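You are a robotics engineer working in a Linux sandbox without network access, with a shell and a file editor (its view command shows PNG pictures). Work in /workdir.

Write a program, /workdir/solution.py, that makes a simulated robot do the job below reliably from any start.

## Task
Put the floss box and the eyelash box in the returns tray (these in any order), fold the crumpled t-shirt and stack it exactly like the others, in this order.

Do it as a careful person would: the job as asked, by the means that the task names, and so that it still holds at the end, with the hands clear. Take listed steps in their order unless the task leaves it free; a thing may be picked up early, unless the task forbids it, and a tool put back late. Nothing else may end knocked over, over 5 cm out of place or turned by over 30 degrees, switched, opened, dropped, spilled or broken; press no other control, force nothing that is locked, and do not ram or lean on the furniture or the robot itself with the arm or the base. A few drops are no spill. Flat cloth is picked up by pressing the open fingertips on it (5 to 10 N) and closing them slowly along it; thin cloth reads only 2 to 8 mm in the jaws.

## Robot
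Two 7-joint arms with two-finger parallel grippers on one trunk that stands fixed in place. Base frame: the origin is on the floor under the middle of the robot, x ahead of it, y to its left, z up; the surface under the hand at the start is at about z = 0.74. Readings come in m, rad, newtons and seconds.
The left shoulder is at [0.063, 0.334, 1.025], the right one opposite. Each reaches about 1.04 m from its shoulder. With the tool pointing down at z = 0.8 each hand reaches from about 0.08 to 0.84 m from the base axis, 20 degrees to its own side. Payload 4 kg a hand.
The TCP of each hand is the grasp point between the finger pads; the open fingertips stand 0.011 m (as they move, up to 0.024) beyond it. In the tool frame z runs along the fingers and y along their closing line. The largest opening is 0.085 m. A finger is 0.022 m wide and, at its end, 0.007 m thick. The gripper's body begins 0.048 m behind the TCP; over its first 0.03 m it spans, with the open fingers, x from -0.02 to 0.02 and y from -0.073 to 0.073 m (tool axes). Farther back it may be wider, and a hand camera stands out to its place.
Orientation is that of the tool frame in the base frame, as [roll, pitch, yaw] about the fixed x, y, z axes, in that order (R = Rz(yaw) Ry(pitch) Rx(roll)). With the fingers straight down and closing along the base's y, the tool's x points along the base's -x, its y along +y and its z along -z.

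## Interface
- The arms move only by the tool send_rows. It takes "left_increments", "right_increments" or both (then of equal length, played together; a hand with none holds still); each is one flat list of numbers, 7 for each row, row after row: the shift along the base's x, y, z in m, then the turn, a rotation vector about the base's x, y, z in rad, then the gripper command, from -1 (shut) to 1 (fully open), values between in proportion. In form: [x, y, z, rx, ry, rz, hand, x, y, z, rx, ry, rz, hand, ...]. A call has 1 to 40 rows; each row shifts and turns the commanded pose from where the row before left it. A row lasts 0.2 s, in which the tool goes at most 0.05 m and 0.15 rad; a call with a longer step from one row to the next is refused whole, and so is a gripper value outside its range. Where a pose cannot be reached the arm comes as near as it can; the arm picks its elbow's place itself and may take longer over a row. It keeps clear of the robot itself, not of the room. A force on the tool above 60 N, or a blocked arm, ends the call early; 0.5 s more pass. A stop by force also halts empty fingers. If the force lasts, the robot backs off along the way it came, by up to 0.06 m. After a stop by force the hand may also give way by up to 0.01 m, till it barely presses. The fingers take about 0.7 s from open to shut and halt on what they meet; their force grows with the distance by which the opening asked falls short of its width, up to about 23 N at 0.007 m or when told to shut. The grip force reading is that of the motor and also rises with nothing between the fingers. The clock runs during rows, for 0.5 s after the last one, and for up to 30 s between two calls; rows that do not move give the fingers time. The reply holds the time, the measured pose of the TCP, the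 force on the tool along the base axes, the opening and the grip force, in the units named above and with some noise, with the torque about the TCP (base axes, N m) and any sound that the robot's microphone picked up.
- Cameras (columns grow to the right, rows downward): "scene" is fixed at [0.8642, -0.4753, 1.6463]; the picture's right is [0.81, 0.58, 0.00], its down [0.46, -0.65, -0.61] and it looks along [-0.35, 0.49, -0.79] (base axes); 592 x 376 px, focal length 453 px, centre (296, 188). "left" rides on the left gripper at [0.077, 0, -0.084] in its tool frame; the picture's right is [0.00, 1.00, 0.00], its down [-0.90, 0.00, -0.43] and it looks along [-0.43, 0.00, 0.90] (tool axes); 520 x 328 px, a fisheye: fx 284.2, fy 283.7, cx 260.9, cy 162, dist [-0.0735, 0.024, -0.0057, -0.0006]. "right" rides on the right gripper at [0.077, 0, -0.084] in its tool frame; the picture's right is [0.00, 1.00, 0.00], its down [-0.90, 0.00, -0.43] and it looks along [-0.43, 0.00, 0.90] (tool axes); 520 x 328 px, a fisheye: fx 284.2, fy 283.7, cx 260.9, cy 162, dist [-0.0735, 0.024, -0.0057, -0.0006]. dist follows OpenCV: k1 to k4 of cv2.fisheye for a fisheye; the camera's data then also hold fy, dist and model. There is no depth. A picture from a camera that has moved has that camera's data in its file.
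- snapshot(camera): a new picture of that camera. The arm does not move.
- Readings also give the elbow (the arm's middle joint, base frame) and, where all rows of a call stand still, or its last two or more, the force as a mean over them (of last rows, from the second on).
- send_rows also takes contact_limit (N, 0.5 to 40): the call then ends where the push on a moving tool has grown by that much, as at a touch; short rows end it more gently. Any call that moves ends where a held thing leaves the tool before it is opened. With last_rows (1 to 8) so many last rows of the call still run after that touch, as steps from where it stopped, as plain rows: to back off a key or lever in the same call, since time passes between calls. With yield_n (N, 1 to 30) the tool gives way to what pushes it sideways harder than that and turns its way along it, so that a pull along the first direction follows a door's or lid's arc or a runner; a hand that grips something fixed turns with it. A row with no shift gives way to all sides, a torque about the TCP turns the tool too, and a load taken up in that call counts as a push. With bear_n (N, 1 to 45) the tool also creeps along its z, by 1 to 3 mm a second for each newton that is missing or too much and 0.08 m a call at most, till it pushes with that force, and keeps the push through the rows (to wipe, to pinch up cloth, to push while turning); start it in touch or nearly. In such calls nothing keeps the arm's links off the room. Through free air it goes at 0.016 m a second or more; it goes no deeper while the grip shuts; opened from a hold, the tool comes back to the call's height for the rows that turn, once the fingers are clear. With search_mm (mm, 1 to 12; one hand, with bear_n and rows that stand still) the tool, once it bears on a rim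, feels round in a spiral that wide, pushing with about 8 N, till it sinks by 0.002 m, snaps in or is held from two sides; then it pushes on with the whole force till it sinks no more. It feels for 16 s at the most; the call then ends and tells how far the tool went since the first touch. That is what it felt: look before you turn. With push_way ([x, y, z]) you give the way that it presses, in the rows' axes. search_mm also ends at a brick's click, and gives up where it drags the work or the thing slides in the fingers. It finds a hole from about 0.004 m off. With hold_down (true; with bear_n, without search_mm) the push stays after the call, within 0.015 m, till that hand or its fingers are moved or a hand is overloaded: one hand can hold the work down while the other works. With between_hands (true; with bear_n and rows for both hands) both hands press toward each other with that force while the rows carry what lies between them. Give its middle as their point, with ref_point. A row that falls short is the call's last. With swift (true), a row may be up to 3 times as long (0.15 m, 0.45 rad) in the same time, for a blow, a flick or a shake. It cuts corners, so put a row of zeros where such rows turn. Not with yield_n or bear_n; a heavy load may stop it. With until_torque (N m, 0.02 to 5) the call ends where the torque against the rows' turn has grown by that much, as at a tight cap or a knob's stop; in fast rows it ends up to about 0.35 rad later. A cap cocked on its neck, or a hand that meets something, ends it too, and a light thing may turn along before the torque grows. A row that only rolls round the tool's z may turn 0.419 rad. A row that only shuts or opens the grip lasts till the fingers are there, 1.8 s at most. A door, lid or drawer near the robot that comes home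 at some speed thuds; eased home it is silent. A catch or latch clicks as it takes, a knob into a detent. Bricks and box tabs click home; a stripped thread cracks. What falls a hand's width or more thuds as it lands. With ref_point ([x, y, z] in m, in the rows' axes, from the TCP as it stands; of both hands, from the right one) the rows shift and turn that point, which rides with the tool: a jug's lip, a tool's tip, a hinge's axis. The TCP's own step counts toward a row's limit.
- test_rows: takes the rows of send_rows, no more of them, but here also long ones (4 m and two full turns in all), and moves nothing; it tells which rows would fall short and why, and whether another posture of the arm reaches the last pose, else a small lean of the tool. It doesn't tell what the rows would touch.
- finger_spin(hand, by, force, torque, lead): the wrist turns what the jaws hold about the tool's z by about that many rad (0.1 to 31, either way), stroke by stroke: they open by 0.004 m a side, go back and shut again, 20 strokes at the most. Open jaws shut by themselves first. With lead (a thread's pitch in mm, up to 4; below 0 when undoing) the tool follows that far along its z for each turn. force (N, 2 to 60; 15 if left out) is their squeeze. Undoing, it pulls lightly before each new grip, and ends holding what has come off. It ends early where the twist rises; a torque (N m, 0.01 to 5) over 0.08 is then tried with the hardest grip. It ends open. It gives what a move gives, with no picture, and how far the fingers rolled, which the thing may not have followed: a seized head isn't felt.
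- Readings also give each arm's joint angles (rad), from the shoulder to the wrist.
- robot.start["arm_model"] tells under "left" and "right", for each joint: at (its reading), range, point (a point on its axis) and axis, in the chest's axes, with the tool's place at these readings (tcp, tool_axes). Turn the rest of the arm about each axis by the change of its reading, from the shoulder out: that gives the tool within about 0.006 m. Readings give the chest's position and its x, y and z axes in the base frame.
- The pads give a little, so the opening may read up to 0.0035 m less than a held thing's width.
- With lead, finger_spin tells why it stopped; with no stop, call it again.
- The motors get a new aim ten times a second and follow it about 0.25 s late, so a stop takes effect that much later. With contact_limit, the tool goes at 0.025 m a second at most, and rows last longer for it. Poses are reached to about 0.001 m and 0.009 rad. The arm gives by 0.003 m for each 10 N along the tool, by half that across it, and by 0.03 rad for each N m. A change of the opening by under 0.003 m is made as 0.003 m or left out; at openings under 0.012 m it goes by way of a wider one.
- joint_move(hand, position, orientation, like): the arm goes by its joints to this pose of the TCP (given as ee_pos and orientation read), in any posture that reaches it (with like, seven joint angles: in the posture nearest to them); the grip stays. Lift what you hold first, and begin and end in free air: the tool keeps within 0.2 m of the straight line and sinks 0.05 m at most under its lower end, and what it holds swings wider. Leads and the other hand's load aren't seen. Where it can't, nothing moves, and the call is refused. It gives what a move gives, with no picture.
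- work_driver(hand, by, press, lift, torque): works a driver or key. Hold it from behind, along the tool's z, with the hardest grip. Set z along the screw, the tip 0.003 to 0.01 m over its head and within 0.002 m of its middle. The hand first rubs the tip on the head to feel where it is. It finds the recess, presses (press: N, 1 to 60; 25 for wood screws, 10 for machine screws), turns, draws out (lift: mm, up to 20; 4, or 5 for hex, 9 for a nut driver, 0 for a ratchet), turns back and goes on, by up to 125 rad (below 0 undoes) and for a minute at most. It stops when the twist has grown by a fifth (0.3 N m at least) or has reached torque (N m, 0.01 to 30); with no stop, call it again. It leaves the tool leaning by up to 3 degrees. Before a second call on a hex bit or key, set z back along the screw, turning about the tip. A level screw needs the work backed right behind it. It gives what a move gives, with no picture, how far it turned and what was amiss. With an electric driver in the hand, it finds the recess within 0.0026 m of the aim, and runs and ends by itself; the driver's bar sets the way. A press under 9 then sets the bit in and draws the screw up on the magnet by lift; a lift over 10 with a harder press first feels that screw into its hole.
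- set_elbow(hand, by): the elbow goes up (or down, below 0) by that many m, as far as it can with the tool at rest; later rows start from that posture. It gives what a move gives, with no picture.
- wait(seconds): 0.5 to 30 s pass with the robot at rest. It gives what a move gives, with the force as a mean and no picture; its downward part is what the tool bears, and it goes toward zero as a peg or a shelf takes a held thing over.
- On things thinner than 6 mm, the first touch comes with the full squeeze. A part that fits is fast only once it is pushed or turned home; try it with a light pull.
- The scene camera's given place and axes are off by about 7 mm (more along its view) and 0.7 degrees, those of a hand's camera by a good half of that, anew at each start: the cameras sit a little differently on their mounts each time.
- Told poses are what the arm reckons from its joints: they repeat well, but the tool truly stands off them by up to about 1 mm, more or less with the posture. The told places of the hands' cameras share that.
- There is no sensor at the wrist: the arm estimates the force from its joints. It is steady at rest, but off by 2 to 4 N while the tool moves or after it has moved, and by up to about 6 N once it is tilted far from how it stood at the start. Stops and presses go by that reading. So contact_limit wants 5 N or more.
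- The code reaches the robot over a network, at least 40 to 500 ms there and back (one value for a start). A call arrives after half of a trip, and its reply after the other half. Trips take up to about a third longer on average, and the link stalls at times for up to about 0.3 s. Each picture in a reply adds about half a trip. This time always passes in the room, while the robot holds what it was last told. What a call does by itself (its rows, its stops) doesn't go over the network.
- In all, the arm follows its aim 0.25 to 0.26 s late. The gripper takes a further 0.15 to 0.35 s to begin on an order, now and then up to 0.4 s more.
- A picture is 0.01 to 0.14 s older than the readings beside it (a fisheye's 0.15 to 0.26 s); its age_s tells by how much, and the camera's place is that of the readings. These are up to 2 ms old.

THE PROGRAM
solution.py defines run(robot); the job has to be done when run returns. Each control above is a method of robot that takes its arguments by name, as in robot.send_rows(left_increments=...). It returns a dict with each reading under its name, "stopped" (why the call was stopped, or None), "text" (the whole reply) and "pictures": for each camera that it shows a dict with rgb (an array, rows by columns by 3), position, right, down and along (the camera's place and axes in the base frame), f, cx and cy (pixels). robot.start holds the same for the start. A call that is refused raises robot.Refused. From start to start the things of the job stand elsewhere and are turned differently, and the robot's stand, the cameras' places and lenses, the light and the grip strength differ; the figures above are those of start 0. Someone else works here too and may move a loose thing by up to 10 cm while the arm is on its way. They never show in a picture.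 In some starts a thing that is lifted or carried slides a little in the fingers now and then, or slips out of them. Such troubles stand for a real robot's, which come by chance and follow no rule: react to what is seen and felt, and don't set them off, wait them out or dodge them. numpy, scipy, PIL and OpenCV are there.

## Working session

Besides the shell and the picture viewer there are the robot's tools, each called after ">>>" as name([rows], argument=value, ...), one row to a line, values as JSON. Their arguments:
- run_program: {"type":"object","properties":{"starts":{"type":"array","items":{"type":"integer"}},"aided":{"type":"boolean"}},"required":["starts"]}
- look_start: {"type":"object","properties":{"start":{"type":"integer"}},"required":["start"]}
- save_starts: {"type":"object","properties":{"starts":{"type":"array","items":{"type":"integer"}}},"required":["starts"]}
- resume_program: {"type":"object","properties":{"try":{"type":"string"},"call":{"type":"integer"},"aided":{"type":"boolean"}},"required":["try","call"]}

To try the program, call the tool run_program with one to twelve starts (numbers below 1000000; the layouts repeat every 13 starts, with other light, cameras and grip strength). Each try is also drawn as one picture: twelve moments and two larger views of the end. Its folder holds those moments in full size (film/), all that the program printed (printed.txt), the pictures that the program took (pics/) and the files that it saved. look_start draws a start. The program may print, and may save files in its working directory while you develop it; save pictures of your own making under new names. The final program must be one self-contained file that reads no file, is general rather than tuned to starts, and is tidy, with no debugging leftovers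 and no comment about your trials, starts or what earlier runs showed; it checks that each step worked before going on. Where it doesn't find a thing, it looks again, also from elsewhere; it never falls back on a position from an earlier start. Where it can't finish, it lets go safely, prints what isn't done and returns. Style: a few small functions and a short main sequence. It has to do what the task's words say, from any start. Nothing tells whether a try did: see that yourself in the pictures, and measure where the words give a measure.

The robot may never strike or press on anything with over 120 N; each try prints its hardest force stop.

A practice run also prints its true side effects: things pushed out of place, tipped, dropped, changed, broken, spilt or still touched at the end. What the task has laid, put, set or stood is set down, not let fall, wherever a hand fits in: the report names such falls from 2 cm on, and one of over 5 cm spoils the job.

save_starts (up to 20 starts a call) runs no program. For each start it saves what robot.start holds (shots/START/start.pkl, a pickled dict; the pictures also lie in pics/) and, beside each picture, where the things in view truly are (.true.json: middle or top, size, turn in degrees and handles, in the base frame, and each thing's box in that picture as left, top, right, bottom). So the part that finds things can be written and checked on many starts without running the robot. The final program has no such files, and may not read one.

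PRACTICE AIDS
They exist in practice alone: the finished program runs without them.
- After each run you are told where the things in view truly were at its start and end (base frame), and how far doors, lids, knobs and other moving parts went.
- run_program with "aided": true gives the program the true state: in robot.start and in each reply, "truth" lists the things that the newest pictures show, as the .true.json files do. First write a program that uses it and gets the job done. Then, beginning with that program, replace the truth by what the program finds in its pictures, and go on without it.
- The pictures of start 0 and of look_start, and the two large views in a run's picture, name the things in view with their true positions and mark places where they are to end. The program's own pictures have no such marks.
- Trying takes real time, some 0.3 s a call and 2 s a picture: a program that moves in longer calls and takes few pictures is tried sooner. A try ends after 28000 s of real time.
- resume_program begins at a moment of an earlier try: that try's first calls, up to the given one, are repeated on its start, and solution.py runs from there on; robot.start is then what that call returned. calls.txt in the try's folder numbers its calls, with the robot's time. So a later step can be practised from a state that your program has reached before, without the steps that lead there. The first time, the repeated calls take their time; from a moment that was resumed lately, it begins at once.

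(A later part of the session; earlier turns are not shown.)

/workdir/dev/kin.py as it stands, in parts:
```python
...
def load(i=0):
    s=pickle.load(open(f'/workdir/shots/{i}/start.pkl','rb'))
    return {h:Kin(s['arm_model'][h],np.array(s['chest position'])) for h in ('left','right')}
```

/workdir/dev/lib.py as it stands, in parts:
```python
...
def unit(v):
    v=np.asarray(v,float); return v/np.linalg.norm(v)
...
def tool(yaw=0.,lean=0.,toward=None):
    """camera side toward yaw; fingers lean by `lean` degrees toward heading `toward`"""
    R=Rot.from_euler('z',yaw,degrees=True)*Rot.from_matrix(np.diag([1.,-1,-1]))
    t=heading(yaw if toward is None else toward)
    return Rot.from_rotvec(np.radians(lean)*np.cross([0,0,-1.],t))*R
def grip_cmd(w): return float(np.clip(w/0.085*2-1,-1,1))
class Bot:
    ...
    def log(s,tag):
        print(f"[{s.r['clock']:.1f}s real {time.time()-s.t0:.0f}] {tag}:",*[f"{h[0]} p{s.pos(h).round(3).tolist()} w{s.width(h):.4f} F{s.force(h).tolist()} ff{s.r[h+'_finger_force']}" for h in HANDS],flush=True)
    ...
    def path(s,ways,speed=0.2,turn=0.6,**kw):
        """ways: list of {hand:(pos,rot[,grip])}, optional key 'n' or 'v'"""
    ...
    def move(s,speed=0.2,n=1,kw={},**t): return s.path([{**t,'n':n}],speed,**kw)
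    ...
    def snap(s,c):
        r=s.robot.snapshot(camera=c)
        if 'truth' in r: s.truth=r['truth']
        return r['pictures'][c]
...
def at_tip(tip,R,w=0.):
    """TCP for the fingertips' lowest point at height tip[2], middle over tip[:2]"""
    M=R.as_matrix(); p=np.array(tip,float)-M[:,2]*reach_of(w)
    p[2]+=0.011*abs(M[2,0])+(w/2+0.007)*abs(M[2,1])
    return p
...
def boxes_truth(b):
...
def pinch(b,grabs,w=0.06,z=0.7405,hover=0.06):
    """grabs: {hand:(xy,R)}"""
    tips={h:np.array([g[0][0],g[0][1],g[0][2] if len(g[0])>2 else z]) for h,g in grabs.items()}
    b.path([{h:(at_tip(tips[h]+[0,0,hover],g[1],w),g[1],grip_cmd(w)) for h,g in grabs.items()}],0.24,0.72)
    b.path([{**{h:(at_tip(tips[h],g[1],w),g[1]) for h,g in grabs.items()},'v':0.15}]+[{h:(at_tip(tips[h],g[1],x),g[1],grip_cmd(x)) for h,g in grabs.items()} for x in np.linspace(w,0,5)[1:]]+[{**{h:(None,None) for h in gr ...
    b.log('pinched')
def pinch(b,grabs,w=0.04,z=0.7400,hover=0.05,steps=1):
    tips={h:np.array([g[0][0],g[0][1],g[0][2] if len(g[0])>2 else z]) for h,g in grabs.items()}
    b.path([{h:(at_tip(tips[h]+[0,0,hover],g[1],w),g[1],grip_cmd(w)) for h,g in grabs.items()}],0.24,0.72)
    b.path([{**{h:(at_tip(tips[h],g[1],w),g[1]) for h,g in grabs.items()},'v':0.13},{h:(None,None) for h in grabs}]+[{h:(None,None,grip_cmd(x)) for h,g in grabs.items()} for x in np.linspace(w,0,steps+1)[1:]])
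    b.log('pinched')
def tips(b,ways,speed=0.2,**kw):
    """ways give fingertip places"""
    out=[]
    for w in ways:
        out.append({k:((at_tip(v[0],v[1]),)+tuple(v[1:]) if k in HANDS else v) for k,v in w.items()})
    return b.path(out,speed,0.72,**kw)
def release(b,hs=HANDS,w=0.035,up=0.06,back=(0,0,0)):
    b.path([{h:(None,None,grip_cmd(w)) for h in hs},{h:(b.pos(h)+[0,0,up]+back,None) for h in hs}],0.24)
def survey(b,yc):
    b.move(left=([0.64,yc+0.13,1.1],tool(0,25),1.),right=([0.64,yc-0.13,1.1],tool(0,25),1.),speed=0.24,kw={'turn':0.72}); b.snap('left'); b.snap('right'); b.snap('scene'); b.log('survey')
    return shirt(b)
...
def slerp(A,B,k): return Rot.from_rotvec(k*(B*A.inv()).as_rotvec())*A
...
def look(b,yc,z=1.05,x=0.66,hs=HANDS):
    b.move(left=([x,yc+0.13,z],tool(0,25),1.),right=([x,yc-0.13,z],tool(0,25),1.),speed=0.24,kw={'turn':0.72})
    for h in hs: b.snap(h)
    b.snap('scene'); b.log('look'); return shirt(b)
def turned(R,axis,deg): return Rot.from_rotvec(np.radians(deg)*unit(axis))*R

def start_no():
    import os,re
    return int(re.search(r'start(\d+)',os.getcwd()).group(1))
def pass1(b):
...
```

View /workdir/tmp/a.png

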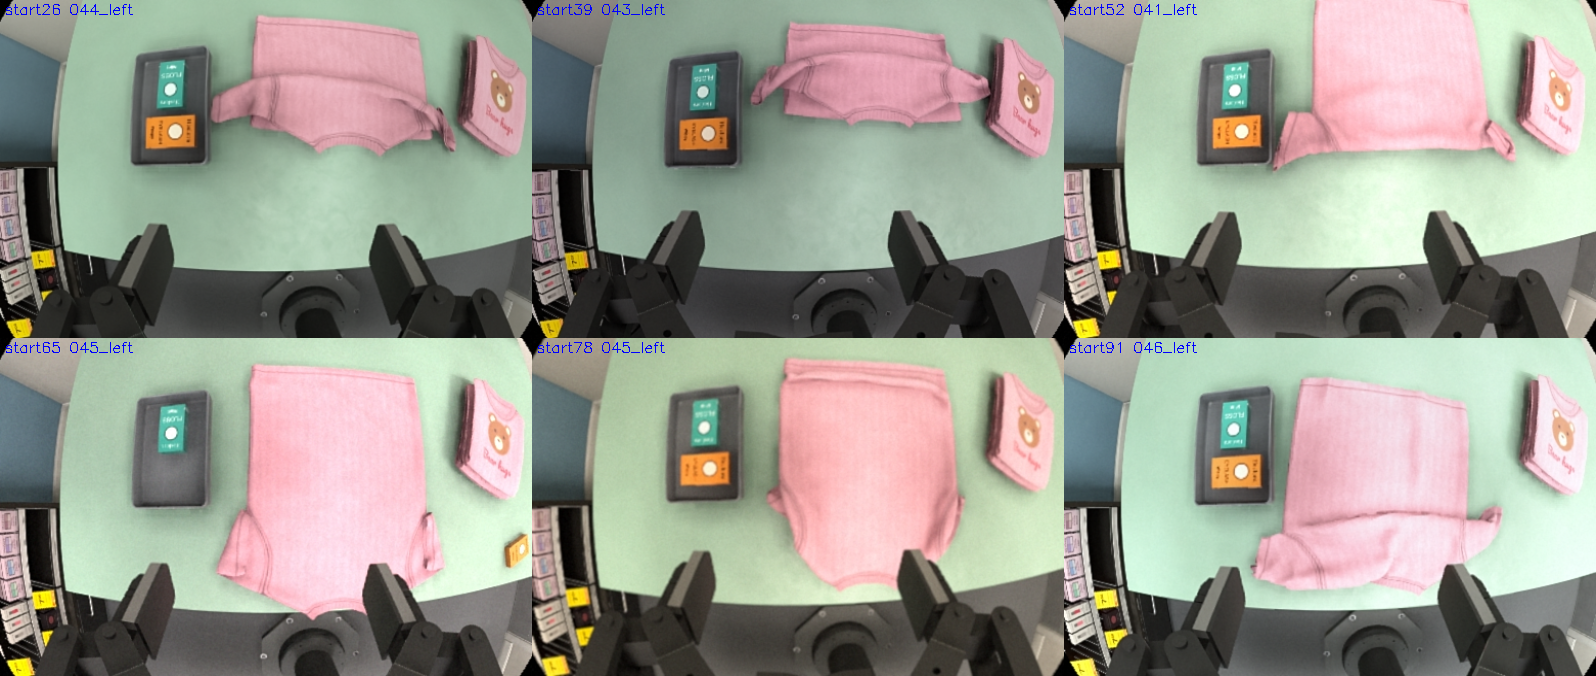

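View /workdir/tmp/z.png

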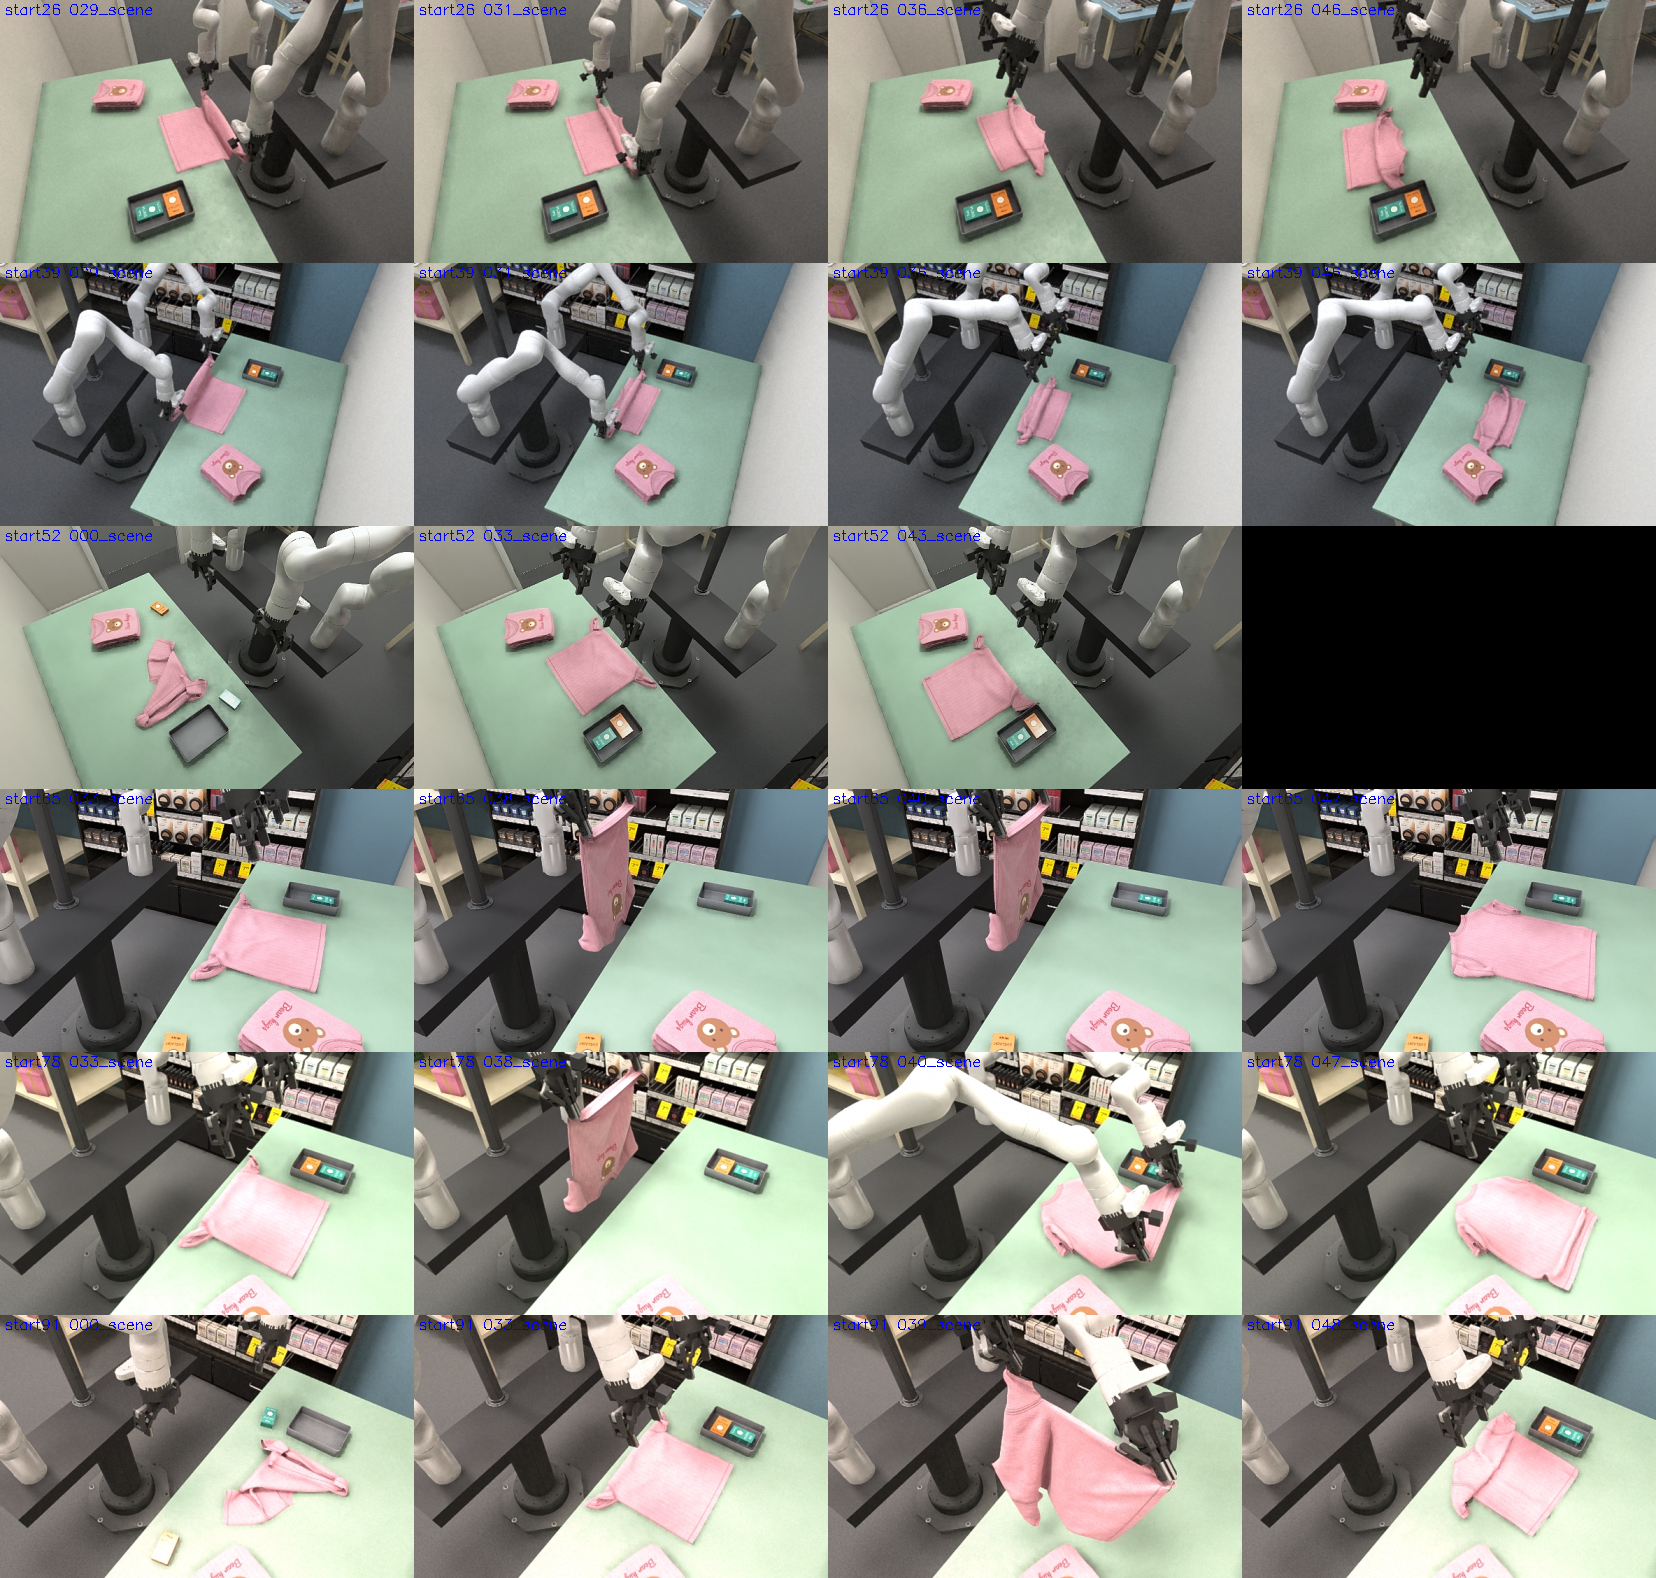

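```bash
cd /workdir; python3 - <<'E'
import json,glob,numpy as np
for k in range(13):
    T={}
    for f in glob.glob(f'shots/{k}/pics/*.true.json'):
        for t in json.load(open(f))['things']:
            if t['name'] not in T or t.get('centre',[0,0,0])[2]>T[t['name']].get('centre',[0,0,0])[2]: T[t['name']]=t
    def ext(t,sx,sy):
        a=np.radians(t['yaw']); R=np.array([[np.cos(a),-np.sin(a)],[np.sin(a),np.cos(a)]])
        return np.array([R@[i*sx/2,j*sy/2] for i in(-1,1) for j in(-1,1)])+t['centre'][:2]
    tr=ext(T['returns tray'],.13,.19); p=ext(T['folded pink t-shirt'],.189,.229)
    print(k,'tray inner',tr[tr[:,1].argsort()[:2]].round(2).tolist(),'pile inner',p[(-p[:,1]).argsort()[:2]].round(2).tolist(),'pile minx',p[:,0].min().round(2),'gap',(tr[:,1].min()-p[:,1].max()).round(3),'mid',((tr[:,1].min()+p[:,1].max())/2).round(3),'shirt',T['pink t-shirt']['centre'][:2])
E
cat > solution.py <<'E'
import sys; sys.path.insert(0,'/workdir/dev')
from lib import *
def frame(t):
    oc=np.array(t['own_corners']); m=(oc[0]+oc[1])/2; u=np.array(t['neck'])-m; u[2]=0; u=unit(u); v=np.array([u[1],-u[0],0]); m[2]=0
    return lambda s,t,z=0.74:m+s*u+t*v+[0,0,z]
def run(robot):
    V=start_no()//13-8
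    b=Bot(robot); boxes_truth(b); yc=pass1(b)
    two=lambda x,z,hw,lean:{'left':([x,yc+hw,z],tool(0,lean)),'right':([x,yc-hw,z],tool(0,lean))}
    print('variant',V)
    tips(b,[two(0.80,1.04,0.22,35),two(0.78,1.0,0.22,35),two(0.53,0.765,0.22,10),two(0.52,0.748,0.22,10)]); release(b)
    oc=np.array(survey(b,yc)['own_corners']); A,B=sorted(oc[:2],key=lambda p:-p[1])
    pinch(b,{'left':(A[:2]+[-0.012,-0.01],tool(0,25)),'right':(B[:2]+[-0.012,0.01],tool(0,25))},w=0.035,z=0.7395)
    hw=0.147
    tips(b,[two(0.66,1.0,hw,25),two(0.52,1.17,hw,25),two(0.44,1.17,hw,25),two(0.44,0.98,hw,25),two(0.66,0.80,hw,25),two(0.90,0.77,hw,35),two(0.91,0.745,hw,35)],0.24 if V<6 else 0.14)
    release(b,w=0.03); F=frame(survey(b,yc)); K=V%6
    S={'left':1,'right':-1}
    if K<2:
        w,z=((0.05,0.7445),(0.0,0.7425))[K]
        P=lambda s,t,z:{h:(at_tip(F(s,g*t,z),tool(g*61,0),w),tool(g*61,0),grip_cmd(w)) for h,g in S.items()}
        b.path([P(0.335,0.135,0.8),{**P(0.335,0.135,z),'v':0.1},{**P(0.275,0.255,z),'v':0.08},P(0.27,0.265,0.8)],0.24,0.72); b.log('swept')
    else:
        t,r,ang={2:(0.135,0.18,70),3:(0.15,0.2,90),4:(0.135,0.4,90),5:(0.15,0.16,55)}[K]
        s=0.445-(t-0.055)*0.55-0.012
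        pinch(b,{h:(F(s,g*t)[:2],tool(g*61,0)) for h,g in S.items()},w=0.032,z=0.7395)
        W=lambda k,lift=0:{h:(F(s-0.004-k*r*(1-np.cos(np.radians(ang)))*(0.5 if K==4 else 1),g*t,0.745+k*r*np.sin(np.radians(ang))*0.95+lift),tool(g*61,0 if K!=4 else 20*k,0)) for h,g in S.items()}
        tips(b,[W(0.5,0.02),W(1)],0.15); b.snap('scene'); b.snap('left'); b.log('lifted')
        tips(b,[W(0.5,0.02),W(0.1,0.01),W(0)],0.12); release(b,w=0.025)
    t=survey(b,yc); F=frame(t); oc=np.array(t['own_corners'])
    for g,near,far in ((1,'right','left'),(-1,'left','right')):
        w=0.03; tf=0.09
        tip=max(oc[2:],key=lambda p:g*p[1]); cor=max(oc[:2],key=lambda p:g*p[1]); yl=F(0.2,g*tf)[1]
        ps=np.array([tip[0]+0.022,tip[1]-g*0.018,0.7395]); ph=np.array([cor[0]-0.022,cor[1]-g*0.008,0.7395])
        Rs=tool(g*10,42); Rh=tool(-g*10,38)
        b.move(**{far:([0.8,yc+g*0.2,0.92],Rh),near:([0.56,yc,0.92],Rs)},speed=0.24,kw={'turn':0.72})
        pinch(b,{near:(ps,Rs),far:(ph,Rh)},w=w)
        ways=[]
        for k in (0.5,1):
            W={}
            for h,p,R0,R1 in ((near,ps,Rs,turned(tool(0,25),[1,0,0],g*(35 if V%2 else 10))),(far,ph,Rh,tool(-g*12,42))):
                d=abs(p[1]-yl)-w/2; q=p.copy(); q[1]=yl+g*w/2-g*(d-0.008); q[2]=0.752
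                x=p+(q-p)*k; x[2]=0.752 if k==1 else 0.745+0.65*d
                W[h]=(x,slerp(R0,R1,k))
            ways.append(W)
        tips(b,ways,0.15); b.log('over'); b.snap(near)
        release(b,w=0.02,up=0.05,back=(0,-g*0.025,0))
        b.move(**{far:([0.75,yc+g*0.2,0.95],None)},speed=0.24)
        t=look(b,yc,x=0.62); oc=np.array(t['own_corners'])
E
```

```text
0 tray inner [[0.67, 0.29], [0.86, 0.29]] pile inner [[0.75, -0.14], [0.96, -0.23]] pile minx 0.68 gap 0.435 mid 0.074 shirt [0.746, 0.118]
Traceback (most recent call last):
  File "<stdin>", line 10, in <module>
KeyError: 'folded pink t-shirt'
```

>>> run_program(starts=[104,117,130,143,156,169,182,195,208,221,234,247], aided=true)

```text
start 104: the program ran to its end; ended at 139 s after 58 calls; force stops 0; side effects: none; picture: runs/012_start104/film.png
truly, at the start (base frame, m): floss box middle [0.592, 0.32, 0.752], turned 15.0 degrees; returns top [0.767, 0.358, 0.744], turned -89.0 degrees; eyelash box middle [0.583, -0.277, 0.75], turned -165.0 degrees; pink t-shirt middle [0.746, 0.118, 0.752], its own corners (two of the hem, then the upper outer ends) [[0.893, 0.18, 0.762], [0.693, 0.121, 0.771], [0.688, -0.119, 0.741], [0.626, 0.206, 0.753]], the middle of its top edge [0.801, 0.107, 0.742], 42% lying open; returns tray middle [0.767, 0.358, 0.76], turned -89.0 degrees
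truly, at the end (base frame, m): floss box middle [0.813, 0.364, 0.756], turned 91.0 degrees; returns top [0.776, 0.361, 0.744], turned -88.0 degrees; eyelash box middle [0.734, 0.361, 0.754], turned -179.0 degrees; pink t-shirt middle [0.724, -0.003, 0.748], its own corners (two of the hem, then the upper outer ends) [[0.892, -0.026, 0.759], [0.952, -0.131, 0.749], [0.654, -0.008, 0.763], [0.585, 0.059, 0.756]], the middle of its top edge [0.539, -0.037, 0.742], 56% lying open; returns tray middle [0.776, 0.361, 0.76], turned -88.0 degrees; folded pink t-shirt middle [0.824, -0.273, 0.792], turned -111.0 degrees; folded pink t-shirt middle [0.821, -0.273, 0.771], turned -110.0 degrees; folded pink t-shirt middle [0.825, -0.278, 0.75], turned -112.0 degrees
.3, 8.3] ff33.7 r p[0.683, -0.107, 0.766] w0.0036 F[-2.0, -0.8, 10.3] ff28.4
[63.6s real 140] up: l p[0.719, 0.292, 1.164] w0.0028 F[0.0, -0.2, 1.2] ff34.0 r p[0.719, -0.151, 1.163] w0.0036 F[0.9, 1.4, 1.0] ff27.9
variant 0
[71.2s real 244] survey: l p[0.64, 0.199, 1.1] w0.0851 F[1.6, 0.0, 1.6] ff0.0 r p[0.64, -0.06, 1.099] w0.0851 F[1.7, 0.2, 1.1] ff0.0
   shirt [[0.826, 0.243, 0.742], [0.831, -0.083, 0.742], [0.529, -0.168, 0.748], [0.522, 0.308, 0.741]] neck [0.619, 0.072, 0.742] open 0.73 top 0.781 {}
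[75.9s real 271] pinched: l p[0.804, 0.23, 0.768] w0.0028 F[0.0, -0.3, 3.8] ff33.4 r p[0.809, -0.07, 0.769] w0.0020 F[0.9, 1.1, 4.5] ff33.9
[87.3s real 388] survey: l p[0.641, 0.2, 1.099] w0.0851 F[0.7, 1.6, -1.2] ff0.1 r p[0.64, -0.06, 1.1] w0.0848 F[0.0, 0.4, 1.0] ff0.1
   shirt [[0.924, 0.23, 0.742], [0.92, -0.077, 0.742], [0.562, -0.102, 0.756], [0.568, 0.263, 0.762]] neck [0.5, 0.069, 0.742] open 0.93 top 0.766 {}
[93.3s real 423] swept: l p[0.647, 0.336, 0.821] w0.0504 F[0.9, -0.2, 0.5] ff0.1 r p[0.657, -0.193, 0.821] w0.0501 F[-1.5, 1.6, 0.6] ff0.1
[95.5s real 431] survey: l p[0.64, 0.199, 1.1] w0.0851 F[2.6, 1.6, -0.7] ff0.1 r p[0.641, -0.061, 1.1] w0.0848 F[1.7, -0.9, -0.6] ff0.0
   shirt [[0.877, 0.209, 0.744], [0.955, -0.081, 0.742], [0.643, -0.234, 0.761], [0.564, 0.193, 0.755]] neck [0.535, -0.06, 0.742] open 0.91 top 0.766 {}
[106.1s real 490] pinched: l p[0.841, 0.203, 0.767] w0.0017 F[-0.6, 0.9, 3.9] ff33.9 r p[0.57, 0.173, 0.766] w0.0025 F[1.4, -0.3, 4.0] ff4.5
[109.1s real 528] over: l p[0.839, 0.016, 0.776] w0.0017 F[1.0, 1.7, -0.2] ff34.3 r p[0.576, 0.035, 0.777] w0.0017 F[1.5, -0.2, 1.0] ff33.5
[115.3s real 561] look: l p[0.62, 0.202, 1.05] w0.0851 F[1.4, 0.1, 0.0] ff0.1 r p[0.619, -0.061, 1.05] w0.0851 F[0.8, -0.1, 1.6] ff0.0
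   shirt [[0.881, 0.008, 0.759], [0.96, -0.08, 0.742], [0.648, -0.226, 0.761], [0.567, 0.049, 0.756]] neck [0.536, -0.053, 0.742] open 0.74 top 0.766 {}
[128.8s real 626] pinched: l p[0.654, -0.207, 0.768] w0.0039 F[0.8, 1.3, 4.6] ff7.9 r p[0.924, -0.074, 0.768] w0.0039 F[1.2, 0.7, 4.0] ff8.2
[131.3s real 651] over: l p[0.659, 0.007, 0.777] w0.0036 F[-0.2, 1.4, 1.5] ff6.7 r p[0.922, -0.114, 0.774] w0.0039 F[0.8, 0.0, 2.1] ff8.8
[138.6s real 680] look: l p[0.62, 0.199, 1.05] w0.0851 F[0.2, 2.2, 0.8] ff0.1 r p[0.62, -0.06, 1.05] w0.0851 F[0.4, -1.0, 1.3] ff0.2
   shirt [[0.892, -0.026, 0.759], [0.952, -0.131, 0.749], [0.654, -0.008, 0.763], [0.585, 0.059, 0.756]] neck [0.539, -0.037, 0.742] open 0.56 top 0.774 {}

start 117: the program crashed; ended at 129 s after 49 calls; force stops 0; side effects: none; picture: runs/012_start117/film.png
truly, at the start (base frame, m): floss box middle [0.592, 0.32, 0.752], turned 15.0 degrees; returns top [0.767, 0.358, 0.744], turned -89.0 degrees; eyelash box middle [0.583, -0.277, 0.75], turned -165.0 degrees; pink t-shirt middle [0.746, 0.118, 0.752], its own corners (two of the hem, then the upper outer ends) [[0.893, 0.18, 0.762], [0.693, 0.121, 0.771], [0.688, -0.119, 0.741], [0.626, 0.206, 0.753]], the middle of its top edge [0.801, 0.107, 0.742], 42% lying open; returns tray middle [0.767, 0.358, 0.76], turned -89.0 degrees
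truly, at the end (base frame, m): floss box middle [0.805, 0.358, 0.756], turned 91.0 degrees; returns top [0.767, 0.358, 0.744], turned -89.0 degrees; eyelash box middle [0.727, 0.359, 0.754], turned -179.0 degrees; pink t-shirt middle [0.705, -0.002, 0.743], its own corners (two of the hem, then the upper outer ends) [[0.878, 0.213, 0.742], [0.956, -0.073, 0.742], [0.629, -0.211, 0.759], [0.532, 0.188, 0.743]], the middle of its top edge [0.52, -0.059, 0.742], 95% lying open; folded pink t-shirt middle [0.824, -0.273, 0.792], turned -111.0 degrees; folded pink t-shirt middle [0.821, -0.273, 0.771], turned -110.0 degrees; folded pink t-shirt middle [0.825, -0.278, 0.75], turned -112.0 degrees; returns tray middle [0.767, 0.358, 0.76], turned -89.0 degrees
.0 r p[0.807, -0.077, 0.768] w0.0029 F[-0.5, 0.3, 4.8] ff33.2
[95.3s real 427] survey: l p[0.64, 0.2, 1.1] w0.0851 F[0.6, 0.5, -0.6] ff0.0 r p[0.64, -0.06, 1.099] w0.0851 F[-0.4, 1.3, 0.3] ff0.1
   shirt [[0.925, 0.227, 0.742], [0.923, -0.079, 0.744], [0.566, -0.104, 0.759], [0.58, 0.244, 0.761]] neck [0.501, 0.068, 0.742] open 0.93 top 0.764 {}
[101.8s real 461] swept: l p[0.651, 0.335, 0.824] w0.0000 F[0.0, 0.0, -1.0] ff26.0 r p[0.659, -0.194, 0.825] w0.0000 F[-1.0, 0.2, 0.9] ff26.2
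[104.1s real 468] survey: l p[0.64, 0.2, 1.1] w0.0851 F[0.1, 0.2, -1.0] ff0.0 r p[0.64, -0.06, 1.1] w0.0851 F[0.9, -1.2, -1.3] ff0.0
   shirt [[0.874, 0.207, 0.742], [0.955, -0.073, 0.742], [0.636, -0.223, 0.759], [0.539, 0.188, 0.752]] neck [0.524, -0.075, 0.742] open 0.94 top 0.76 {}
[113.2s real 505] pinched: l p[0.837, 0.201, 0.766] w0.0000 F[1.2, 0.2, 0.8] ff25.2 r p[0.545, 0.168, 0.768] w0.0000 F[1.0, 1.1, 1.6] ff26.9
[115.5s real 522] over: l p[0.837, 0.008, 0.778] w0.0000 F[2.9, 1.1, -0.1] ff25.1 r p[0.551, 0.021, 0.775] w0.0000 F[-0.5, -0.6, 0.8] ff26.8
[122.7s real 543] look: l p[0.62, 0.2, 1.051] w0.0851 F[1.2, 0.1, -0.5] ff0.0 r p[0.62, -0.06, 1.05] w0.0851 F[-0.5, 0.3, -2.0] ff0.2
   shirt [[0.878, 0.213, 0.742], [0.956, -0.073, 0.742], [0.629, -0.211, 0.759], [0.532, 0.188, 0.743]] neck [0.52, -0.059, 0.742] open 0.95 top 0.76 {}
   ! None ['left hand out of reach, approached as far as the arm can: row 3 (row 3: the arm would meet the other arm; short by 0.012 m and 0.0 rad)']
Traceback (most recent call last):
  File "solution.py", line 36, in run
    pinch(b,{near:(ps,Rs),far:(ph,Rh)},w=w)
    ~~~~~^^^^^^^^^^^^^^^^^^^^^^^^^^^^^^^^^^
  File "/workdir/dev/lib.py", line 128, in pinch
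    b.path([{h:(at_tip(tips[h]+[0,0,hover],g[1],w),g[1],grip_cmd(w)) for h,g in grabs.items()}],0.24,0.72)
    ~~~~~~^^^^^^^^^^^^^^^^^^^^^^^^^^^^^^^^^^^^^^^^^^^^^^^^^^^^^^^^^^^^^^^^^^^^^^^^^^^^^^^^^^^^^^^^^^^^^^^^
  File "/workdir/dev/lib.py", line 52, in path
    r=s.take(s.robot.send_rows(**{h+'_increments':[float(v) for row in rows[h][i:i+40] for v in row] for h in hs},**kw))
  File "/workdir/dev/lib.py", line 28, in take
    if 'out of reach' in r['text']: raise RuntimeError('short')
                                    ^^^^^^^^^^^^^^^^^^^^^^^^^^^
RuntimeError: short

start 130: the program ran to its end; ended at 146 s after 64 calls; force stops 0; side effects: none; picture: runs/012_start130/film.png
truly, at the start (base frame, m): floss box middle [0.592, 0.32, 0.752], turned 15.0 degrees; returns top [0.767, 0.358, 0.744], turned -89.0 degrees; eyelash box middle [0.583, -0.277, 0.75], turned -165.0 degrees; pink t-shirt middle [0.746, 0.118, 0.752], its own corners (two of the hem, then the upper outer ends) [[0.893, 0.18, 0.762], [0.693, 0.121, 0.771], [0.688, -0.119, 0.741], [0.626, 0.206, 0.753]], the middle of its top edge [0.801, 0.107, 0.742], 42% lying open; returns tray middle [0.767, 0.358, 0.76], turned -89.0 degrees
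truly, at the end (base frame, m): floss box middle [0.804, 0.356, 0.756], turned 91.0 degrees; returns top [0.768, 0.358, 0.744], turned -89.0 degrees; eyelash box middle [0.598, -0.338, 0.75], turned -168.0 degrees; pink t-shirt middle [0.693, 0.077, 0.748], its own corners (two of the hem, then the upper outer ends) [[0.91, 0.131, 0.754], [0.914, -0.044, 0.764], [0.612, 0.053, 0.754], [0.586, 0.207, 0.747]], the middle of its top edge [0.496, 0.058, 0.742], 63% lying open; returns tray middle [0.768, 0.358, 0.76], turned -89.0 degrees; folded pink t-shirt middle [0.824, -0.273, 0.792], turned -111.0 degrees; folded pink t-shirt middle [0.821, -0.273, 0.771], turned -110.0 degrees; folded pink t-shirt middle [0.825, -0.278, 0.75], turned -112.0 degrees
9.5 r p[0.719, -0.152, 1.163] w0.0048 F[0.1, 2.0, -2.6] ff6.8
variant 2
[76.6s real 278] survey: l p[0.641, 0.2, 1.1] w0.0851 F[-2.4, 1.1, -1.1] ff0.1 r p[0.64, -0.06, 1.1] w0.0851 F[1.8, 1.1, -2.0] ff0.1
   shirt [[0.839, 0.234, 0.742], [0.826, -0.094, 0.744], [0.53, -0.162, 0.741], [0.511, 0.302, 0.742]] neck [0.621, 0.075, 0.742] open 0.72 top 0.776 {}
[81.4s real 304] pinched: l p[0.818, 0.222, 0.768] w0.0029 F[-2.3, -1.8, 3.4] ff27.4 r p[0.805, -0.082, 0.768] w0.0026 F[1.3, 0.7, 3.8] ff28.0
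[93.7s real 426] survey: l p[0.641, 0.2, 1.099] w0.0851 F[-1.9, 1.2, 0.5] ff0.0 r p[0.64, -0.06, 1.099] w0.0851 F[0.4, 0.0, -1.0] ff0.1
   shirt [[0.921, 0.223, 0.742], [0.92, -0.078, 0.742], [0.562, -0.102, 0.757], [0.564, 0.255, 0.759]] neck [0.498, 0.064, 0.742] open 0.94 top 0.763 {}
[98.4s real 444] pinched: l p[0.531, 0.198, 0.766] w0.0019 F[1.2, -2.8, 5.7] ff27.5 r p[0.535, -0.07, 0.766] w0.0026 F[0.2, 0.9, 4.3] ff28.1
[100.8s real 475] lifted: l p[0.65, 0.204, 0.927] w0.0019 F[-0.7, 0.1, 0.4] ff27.8 r p[0.656, -0.069, 0.927] w0.0026 F[0.0, 2.0, -0.1] ff27.8
[107.8s real 531] survey: l p[0.64, 0.2, 1.1] w0.0851 F[-2.4, 0.3, 0.8] ff0.1 r p[0.64, -0.06, 1.1] w0.0848 F[0.1, 1.3, -1.8] ff0.1
   shirt [[0.91, 0.228, 0.742], [0.914, -0.078, 0.742], [0.602, -0.165, 0.754], [0.571, 0.229, 0.741]] neck [0.49, 0.064, 0.742] open 0.95 top 0.765 {}
[113.8s real 557] pinched: l p[0.873, 0.221, 0.767] w0.0035 F[-2.9, -0.8, 4.7] ff27.6 r p[0.578, 0.21, 0.769] w0.0016 F[1.2, 0.2, 4.4] ff27.8
[115.9s real 581] over: l p[0.871, 0.143, 0.774] w0.0035 F[-1.7, 0.1, 1.3] ff27.8 r p[0.583, 0.141, 0.774] w0.0016 F[0.2, 1.5, 0.3] ff27.2
[123.7s real 615] look: l p[0.619, 0.2, 1.049] w0.0851 F[-1.5, 1.2, -1.4] ff0.0 r p[0.62, -0.06, 1.05] w0.0851 F[-0.7, 0.4, -0.5] ff0.1
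   shirt [[0.907, 0.138, 0.754], [0.922, -0.063, 0.742], [0.609, -0.162, 0.754], [0.584, 0.208, 0.746]] neck [0.492, 0.062, 0.742] open 0.81 top 0.787 {}
[136.1s real 674] pinched: l p[0.616, -0.142, 0.767] w0.0035 F[-0.9, 0.4, 4.9] ff4.9 r p[0.886, -0.057, 0.768] w0.0026 F[-0.4, 1.3, 3.2] ff28.1
[139.4s real 705] over: l p[0.62, 0.069, 0.776] w0.0035 F[-0.6, -0.1, 2.5] ff4.6 r p[0.885, -0.028, 0.775] w0.0026 F[0.4, -0.5, -1.5] ff28.2
[146.0s real 729] look: l p[0.619, 0.2, 1.05] w0.0848 F[-1.7, 1.4, 0.4] ff0.1 r p[0.619, -0.06, 1.051] w0.0851 F[0.6, 1.0, -0.8] ff0.1
   shirt [[0.91, 0.131, 0.754], [0.914, -0.044, 0.764], [0.612, 0.053, 0.754], [0.586, 0.207, 0.747]] neck [0.496, 0.058, 0.742] open 0.63 top 0.787 {}

start 143: the program crashed; ended at 16 s after 2 calls; force stops 0; side effects: none; picture: runs/012_start143/film.png
truly, at the start (base frame, m): floss box middle [0.592, 0.32, 0.752], turned 15.0 degrees; returns top [0.767, 0.358, 0.744], turned -89.0 degrees; eyelash box middle [0.583, -0.277, 0.75], turned -165.0 degrees; pink t-shirt middle [0.746, 0.118, 0.752], its own corners (two of the hem, then the upper outer ends) [[0.893, 0.18, 0.762], [0.693, 0.121, 0.771], [0.688, -0.119, 0.741], [0.626, 0.206, 0.753]], the middle of its top edge [0.801, 0.107, 0.742], 42% lying open; folded pink t-shirt middle [0.824, -0.273, 0.792], turned -111.0 degrees; folded pink t-shirt middle [0.821, -0.273, 0.771], turned -110.0 degrees; folded pink t-shirt middle [0.825, -0.278, 0.75], turned -112.0 degrees
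truly, at the end (base frame, m): floss box middle [0.592, 0.32, 0.752], turned 15.0 degrees; returns top [0.767, 0.358, 0.744], turned -89.0 degrees; eyelash box middle [0.583, -0.277, 0.75], turned -165.0 degrees; pink t-shirt middle [0.746, 0.118, 0.752], its own corners (two of the hem, then the upper outer ends) [[0.893, 0.18, 0.762], [0.693, 0.121, 0.771], [0.688, -0.119, 0.741], [0.626, 0.206, 0.753]], the middle of its top edge [0.801, 0.107, 0.742], 42% lying open; returns tray middle [0.767, 0.358, 0.76], turned -89.0 degrees; folded pink t-shirt middle [0.824, -0.273, 0.792], turned -111.0 degrees; folded pink t-shirt middle [0.821, -0.273, 0.771], turned -110.0 degrees; folded pink t-shirt middle [0.825, -0.278, 0.75], turned -112.0 degrees
Traceback (most recent call last):
  File "solution.py", line 8, in run
    b=Bot(robot); boxes_truth(b); yc=pass1(b)
                  ~~~~~~~~~~~^^^
  File "/workdir/dev/lib.py", line 114, in boxes_truth
    e=T['eyelash box']; f=T['floss box']; t=T['returns tray']; ty=wrap(t['yaw']+90,180); tc=np.array(t['centre']); tc[2]=0.744
                                            ~^^^^^^^^^^^^^^^^
KeyError: 'returns tray'

start 156: the program crashed; ended at 104 s after 34 calls; force stops 0; side effects: bear tee is still touched; picture: runs/012_start156/film.png
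truly, at the start (base frame, m): floss box middle [0.592, 0.32, 0.752], turned 15.0 degrees; returns top [0.767, 0.358, 0.744], turned -89.0 degrees; eyelash box middle [0.583, -0.277, 0.75], turned -165.0 degrees; pink t-shirt middle [0.746, 0.118, 0.752], its own corners (two of the hem, then the upper outer ends) [[0.893, 0.18, 0.762], [0.693, 0.121, 0.771], [0.688, -0.119, 0.741], [0.626, 0.206, 0.753]], the middle of its top edge [0.801, 0.107, 0.742], 42% lying open; returns tray middle [0.767, 0.358, 0.76], turned -89.0 degrees
truly, at the end (base frame, m): floss box middle [0.806, 0.358, 0.756], turned 91.0 degrees; returns top [0.768, 0.358, 0.744], turned -89.0 degrees; eyelash box middle [0.727, 0.356, 0.754], turned -179.0 degrees; pink t-shirt middle [0.744, 0.073, 0.958], its own corners (two of the hem, then the upper outer ends) [[0.804, 0.225, 0.742], [0.789, -0.073, 0.741], [0.725, -0.154, 1.041], [0.678, 0.224, 1.049]], the middle of its top edge [0.691, 0.066, 1.115], 23% lying open; folded pink t-shirt middle [0.824, -0.273, 0.792], turned -111.0 degrees; folded pink t-shirt middle [0.821, -0.273, 0.771], turned -110.0 degrees; returns tray middle [0.768, 0.358, 0.76], turned -89.0 degrees; folded pink t-shirt middle [0.825, -0.278, 0.75], turned -112.0 degrees
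f0.1
[50.6s real 52] box down: l p[0.8, 0.358, 0.777] w0.0440 F[-2.6, 0.2, 7.8] ff33.4 r p[0.501, -0.5, 1.05] w0.0588 F[0.9, 0.9, -0.7] ff0.1
   shirt [[0.893, 0.18, 0.762], [0.693, 0.121, 0.771], [0.688, -0.119, 0.741], [0.626, 0.206, 0.753]] neck [0.801, 0.107, 0.742] open 0.42 top 0.788 {}
[66.4s real 137] pinched: l p[0.64, 0.207, 0.764] w0.0027 F[0.4, 3.7, 5.8] ff33.6 r p[0.682, -0.105, 0.768] w0.0044 F[-0.6, 3.4, 11.1] ff8.3
[69.4s real 200] up: l p[0.719, 0.288, 1.165] w0.0027 F[0.1, -2.1, -2.2] ff34.2 r p[0.72, -0.152, 1.16] w0.0044 F[1.9, 3.8, -1.8] ff8.9
variant 4
[77.7s real 315] survey: l p[0.64, 0.2, 1.1] w0.0852 F[0.5, -0.9, -1.3] ff0.0 r p[0.64, -0.06, 1.1] w0.0852 F[1.1, 1.5, -2.0] ff0.1
   shirt [[0.833, 0.238, 0.742], [0.827, -0.09, 0.742], [0.532, -0.162, 0.741], [0.509, 0.299, 0.744]] neck [0.613, 0.076, 0.742] open 0.73 top 0.778 {}
[82.8s real 343] pinched: l p[0.811, 0.224, 0.768] w0.0032 F[-0.7, -1.3, 4.8] ff34.1 r p[0.806, -0.076, 0.77] w0.0027 F[1.6, 3.3, 5.6] ff33.4
[94.3s real 456] survey: l p[0.64, 0.2, 1.099] w0.0848 F[-0.8, 0.4, -2.4] ff0.0 r p[0.64, -0.06, 1.1] w0.0852 F[2.0, 1.8, -0.7] ff0.1
   shirt [[0.926, 0.223, 0.742], [0.923, -0.085, 0.744], [0.565, -0.112, 0.755], [0.571, 0.267, 0.762]] neck [0.501, 0.063, 0.742] open 0.94 top 0.766 {}
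[99.5s real 481] pinched: l p[0.536, 0.198, 0.766] w0.0020 F[0.3, 0.3, 6.7] ff34.0 r p[0.539, -0.07, 0.767] w0.0024 F[1.8, 2.0, 5.1] ff33.4
   ! None ['right hand out of reach, approached as far as the arm can: row 15 (row 15: joint 4 at its end (1 is at the shoulder); short by 0.02 m and 0.017 rad)']
Traceback (most recent call last):
  File "solution.py", line 27, in run
    tips(b,[W(0.5,0.02),W(1)],0.15); b.snap('scene'); b.snap('left'); b.log('lifted')
    ~~~~^^^^^^^^^^^^^^^^^^^^^^^^^^^
  File "/workdir/dev/lib.py", line 136, in tips
    return b.path(out,speed,0.72,**kw)
           ~~~~~~^^^^^^^^^^^^^^^^^^^^^
  File "/workdir/dev/lib.py", line 52, in path
    r=s.take(s.robot.send_rows(**{h+'_increments':[float(v) for row in rows[h][i:i+40] for v in row] for h in hs},**kw))
  File "/workdir/dev/lib.py", line 28, in take
    if 'out of reach' in r['text']: raise RuntimeError('short')
                                    ^^^^^^^^^^^^^^^^^^^^^^^^^^^
RuntimeError: short

start 169: the program ran to its end; ended at 140 s after 64 calls; force stops 0; side effects: none; picture: runs/012_start169/film.png
truly, at the start (base frame, m): floss box middle [0.592, 0.32, 0.752], turned 15.0 degrees; returns top [0.767, 0.358, 0.744], turned -89.0 degrees; eyelash box middle [0.583, -0.277, 0.75], turned -165.0 degrees; pink t-shirt middle [0.746, 0.118, 0.752], its own corners (two of the hem, then the upper outer ends) [[0.893, 0.18, 0.762], [0.693, 0.121, 0.771], [0.688, -0.119, 0.741], [0.626, 0.206, 0.753]], the middle of its top edge [0.801, 0.107, 0.742], 42% lying open; returns tray middle [0.767, 0.358, 0.76], turned -89.0 degrees
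truly, at the end (base frame, m): floss box middle [0.806, 0.358, 0.756], turned 91.0 degrees; returns top [0.767, 0.358, 0.744], turned -89.0 degrees; eyelash box middle [0.636, -0.302, 0.75], turned -144.0 degrees; pink t-shirt middle [0.691, 0.072, 0.747], its own corners (two of the hem, then the upper outer ends) [[0.912, 0.136, 0.752], [0.914, -0.024, 0.761], [0.603, 0.053, 0.756], [0.553, 0.132, 0.761]], the middle of its top edge [0.495, 0.068, 0.742], 62% lying open; returns tray middle [0.767, 0.358, 0.76], turned -89.0 degrees; folded pink t-shirt middle [0.824, -0.273, 0.792], turned -111.0 degrees; folded pink t-shirt middle [0.821, -0.273, 0.771], turned -110.0 degrees; folded pink t-shirt middle [0.825, -0.278, 0.75], turned -112.0 degrees
0] ff20.4 r p[0.72, -0.151, 1.161] w0.0039 F[2.6, 0.4, -1.3] ff20.5
variant 5
[71.5s real 196] survey: l p[0.64, 0.2, 1.099] w0.0853 F[1.3, -0.4, 0.4] ff0.2 r p[0.64, -0.06, 1.099] w0.0848 F[1.4, 0.5, -1.7] ff0.1
   shirt [[0.833, 0.242, 0.742], [0.835, -0.086, 0.744], [0.524, -0.163, 0.743], [0.518, 0.306, 0.741]] neck [0.618, 0.074, 0.742] open 0.74 top 0.78 {}
[76.3s real 226] pinched: l p[0.811, 0.23, 0.768] w0.0036 F[1.9, -1.9, 5.7] ff21.5 r p[0.812, -0.072, 0.768] w0.0023 F[1.1, 4.3, 3.6] ff20.8
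[87.8s real 357] survey: l p[0.641, 0.2, 1.1] w0.0853 F[1.5, -2.3, 1.5] ff0.1 r p[0.641, -0.061, 1.099] w0.0853 F[1.6, -0.7, -1.4] ff0.0
   shirt [[0.922, 0.232, 0.742], [0.918, -0.079, 0.742], [0.56, -0.103, 0.758], [0.575, 0.279, 0.77]] neck [0.498, 0.07, 0.742] open 0.94 top 0.772 {}
[93.3s real 388] pinched: l p[0.538, 0.22, 0.766] w0.0021 F[2.0, -1.6, 5.8] ff20.4 r p[0.542, -0.079, 0.766] w0.0023 F[0.2, 1.7, 7.2] ff20.8
[95.0s real 421] lifted: l p[0.608, 0.222, 0.891] w0.0021 F[1.2, 0.1, 0.5] ff21.3 r p[0.612, -0.078, 0.89] w0.0023 F[0.7, 1.4, 0.2] ff20.7
[101.4s real 466] survey: l p[0.64, 0.2, 1.1] w0.0853 F[0.5, -0.9, 0.8] ff0.0 r p[0.639, -0.059, 1.1] w0.0848 F[0.3, 0.1, -1.0] ff0.1
   shirt [[0.913, 0.236, 0.742], [0.912, -0.078, 0.742], [0.569, -0.144, 0.754], [0.557, 0.273, 0.75]] neck [0.491, 0.071, 0.742] open 0.95 top 0.777 {}
[108.4s real 501] pinched: l p[0.876, 0.23, 0.767] w0.0021 F[0.7, 0.6, 4.5] ff20.7 r p[0.564, 0.253, 0.767] w0.0044 F[2.5, -0.3, 3.1] ff20.5
[110.5s real 533] over: l p[0.874, 0.144, 0.775] w0.0021 F[1.7, -0.5, 2.1] ff20.7 r p[0.568, 0.099, 0.775] w0.0039 F[1.8, 0.2, 0.8] ff20.5
[117.6s real 567] look: l p[0.62, 0.2, 1.05] w0.0853 F[1.0, -1.6, 0.8] ff0.0 r p[0.621, -0.059, 1.049] w0.0848 F[2.2, -0.9, 0.4] ff0.0
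   shirt [[0.906, 0.149, 0.753], [0.918, -0.067, 0.742], [0.581, -0.147, 0.754], [0.549, 0.125, 0.763]] neck [0.491, 0.067, 0.742] open 0.78 top 0.775 {}
[129.8s real 635] pinched: l p[0.588, -0.128, 0.767] w0.0031 F[2.3, 0.8, 7.2] ff4.8 r p[0.882, -0.06, 0.768] w0.0023 F[1.5, 0.1, 3.8] ff20.5
[133.0s real 667] over: l p[0.592, 0.074, 0.774] w0.0029 F[0.4, -0.2, 0.9] ff3.5 r p[0.88, -0.015, 0.774] w0.0023 F[2.4, 0.6, -0.1] ff20.7
[139.4s real 700] look: l p[0.62, 0.201, 1.051] w0.0853 F[2.0, -1.1, 1.4] ff0.1 r p[0.619, -0.06, 1.05] w0.0848 F[0.8, 0.2, -0.6] ff0.0
   shirt [[0.912, 0.136, 0.752], [0.914, -0.024, 0.761], [0.603, 0.053, 0.756], [0.553, 0.132, 0.761]] neck [0.495, 0.068, 0.742] open 0.62 top 0.774 {}

start 182: the program crashed; ended at 138 s after 52 calls; force stops 0; side effects: bear tee is still touched; picture: runs/012_start182/film.png
truly, at the start (base frame, m): floss box middle [0.592, 0.32, 0.752], turned 15.0 degrees; returns top [0.767, 0.358, 0.744], turned -89.0 degrees; eyelash box middle [0.583, -0.277, 0.75], turned -165.0 degrees; pink t-shirt middle [0.746, 0.118, 0.752], its own corners (two of the hem, then the upper outer ends) [[0.893, 0.18, 0.762], [0.693, 0.121, 0.771], [0.688, -0.119, 0.741], [0.626, 0.206, 0.753]], the middle of its top edge [0.801, 0.107, 0.742], 42% lying open; folded pink t-shirt middle [0.824, -0.273, 0.792], turned -111.0 degrees; folded pink t-shirt middle [0.821, -0.273, 0.771], turned -110.0 degrees; returns tray middle [0.767, 0.358, 0.76], turned -89.0 degrees; folded pink t-shirt middle [0.825, -0.278, 0.75], turned -112.0 degrees
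truly, at the end (base frame, m): floss box middle [0.589, 0.382, 0.752], turned 21.0 degrees; returns top [0.782, 0.375, 0.744], turned -93.0 degrees; eyelash box middle [0.74, 0.376, 0.754], turned 177.0 degrees; pink t-shirt middle [0.706, -0.008, 0.75], its own corners (two of the hem, then the upper outer ends) [[0.897, 0.039, 0.751], [0.948, -0.098, 0.752], [0.66, -0.132, 0.803], [0.555, 0.038, 0.762]], the middle of its top edge [0.519, -0.036, 0.742], 68% lying open; folded pink t-shirt middle [0.821, -0.273, 0.771], turned -110.0 degrees; folded pink t-shirt middle [0.824, -0.273, 0.792], turned -111.0 degrees; folded pink t-shirt middle [0.825, -0.278, 0.75], turned -112.0 degrees
 p[0.816, -0.07, 0.768] w0.0028 F[-0.3, 3.2, 5.4] ff43.8
[93.6s real 446] survey: l p[0.64, 0.2, 1.1] w0.0852 F[-0.3, -0.6, -2.8] ff0.1 r p[0.642, -0.06, 1.099] w0.0852 F[-1.2, 0.5, 1.4] ff0.1
   shirt [[0.924, 0.227, 0.742], [0.925, -0.089, 0.743], [0.589, -0.102, 0.765], [0.568, 0.242, 0.763]] neck [0.501, 0.065, 0.742] open 0.93 top 0.768 {}
[99.7s real 475] swept: l p[0.651, 0.332, 0.821] w0.0500 F[0.0, -0.6, -2.1] ff0.1 r p[0.657, -0.198, 0.824] w0.0496 F[-1.2, -1.0, 0.4] ff0.1
[101.9s real 482] survey: l p[0.641, 0.2, 1.1] w0.0848 F[0.6, 0.1, -2.1] ff0.1 r p[0.64, -0.061, 1.1] w0.0852 F[0.7, -0.3, 0.9] ff0.0
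   shirt [[0.89, 0.213, 0.742], [0.951, -0.09, 0.743], [0.658, -0.24, 0.741], [0.549, 0.227, 0.748]] neck [0.519, -0.035, 0.742] open 0.95 top 0.762 {}
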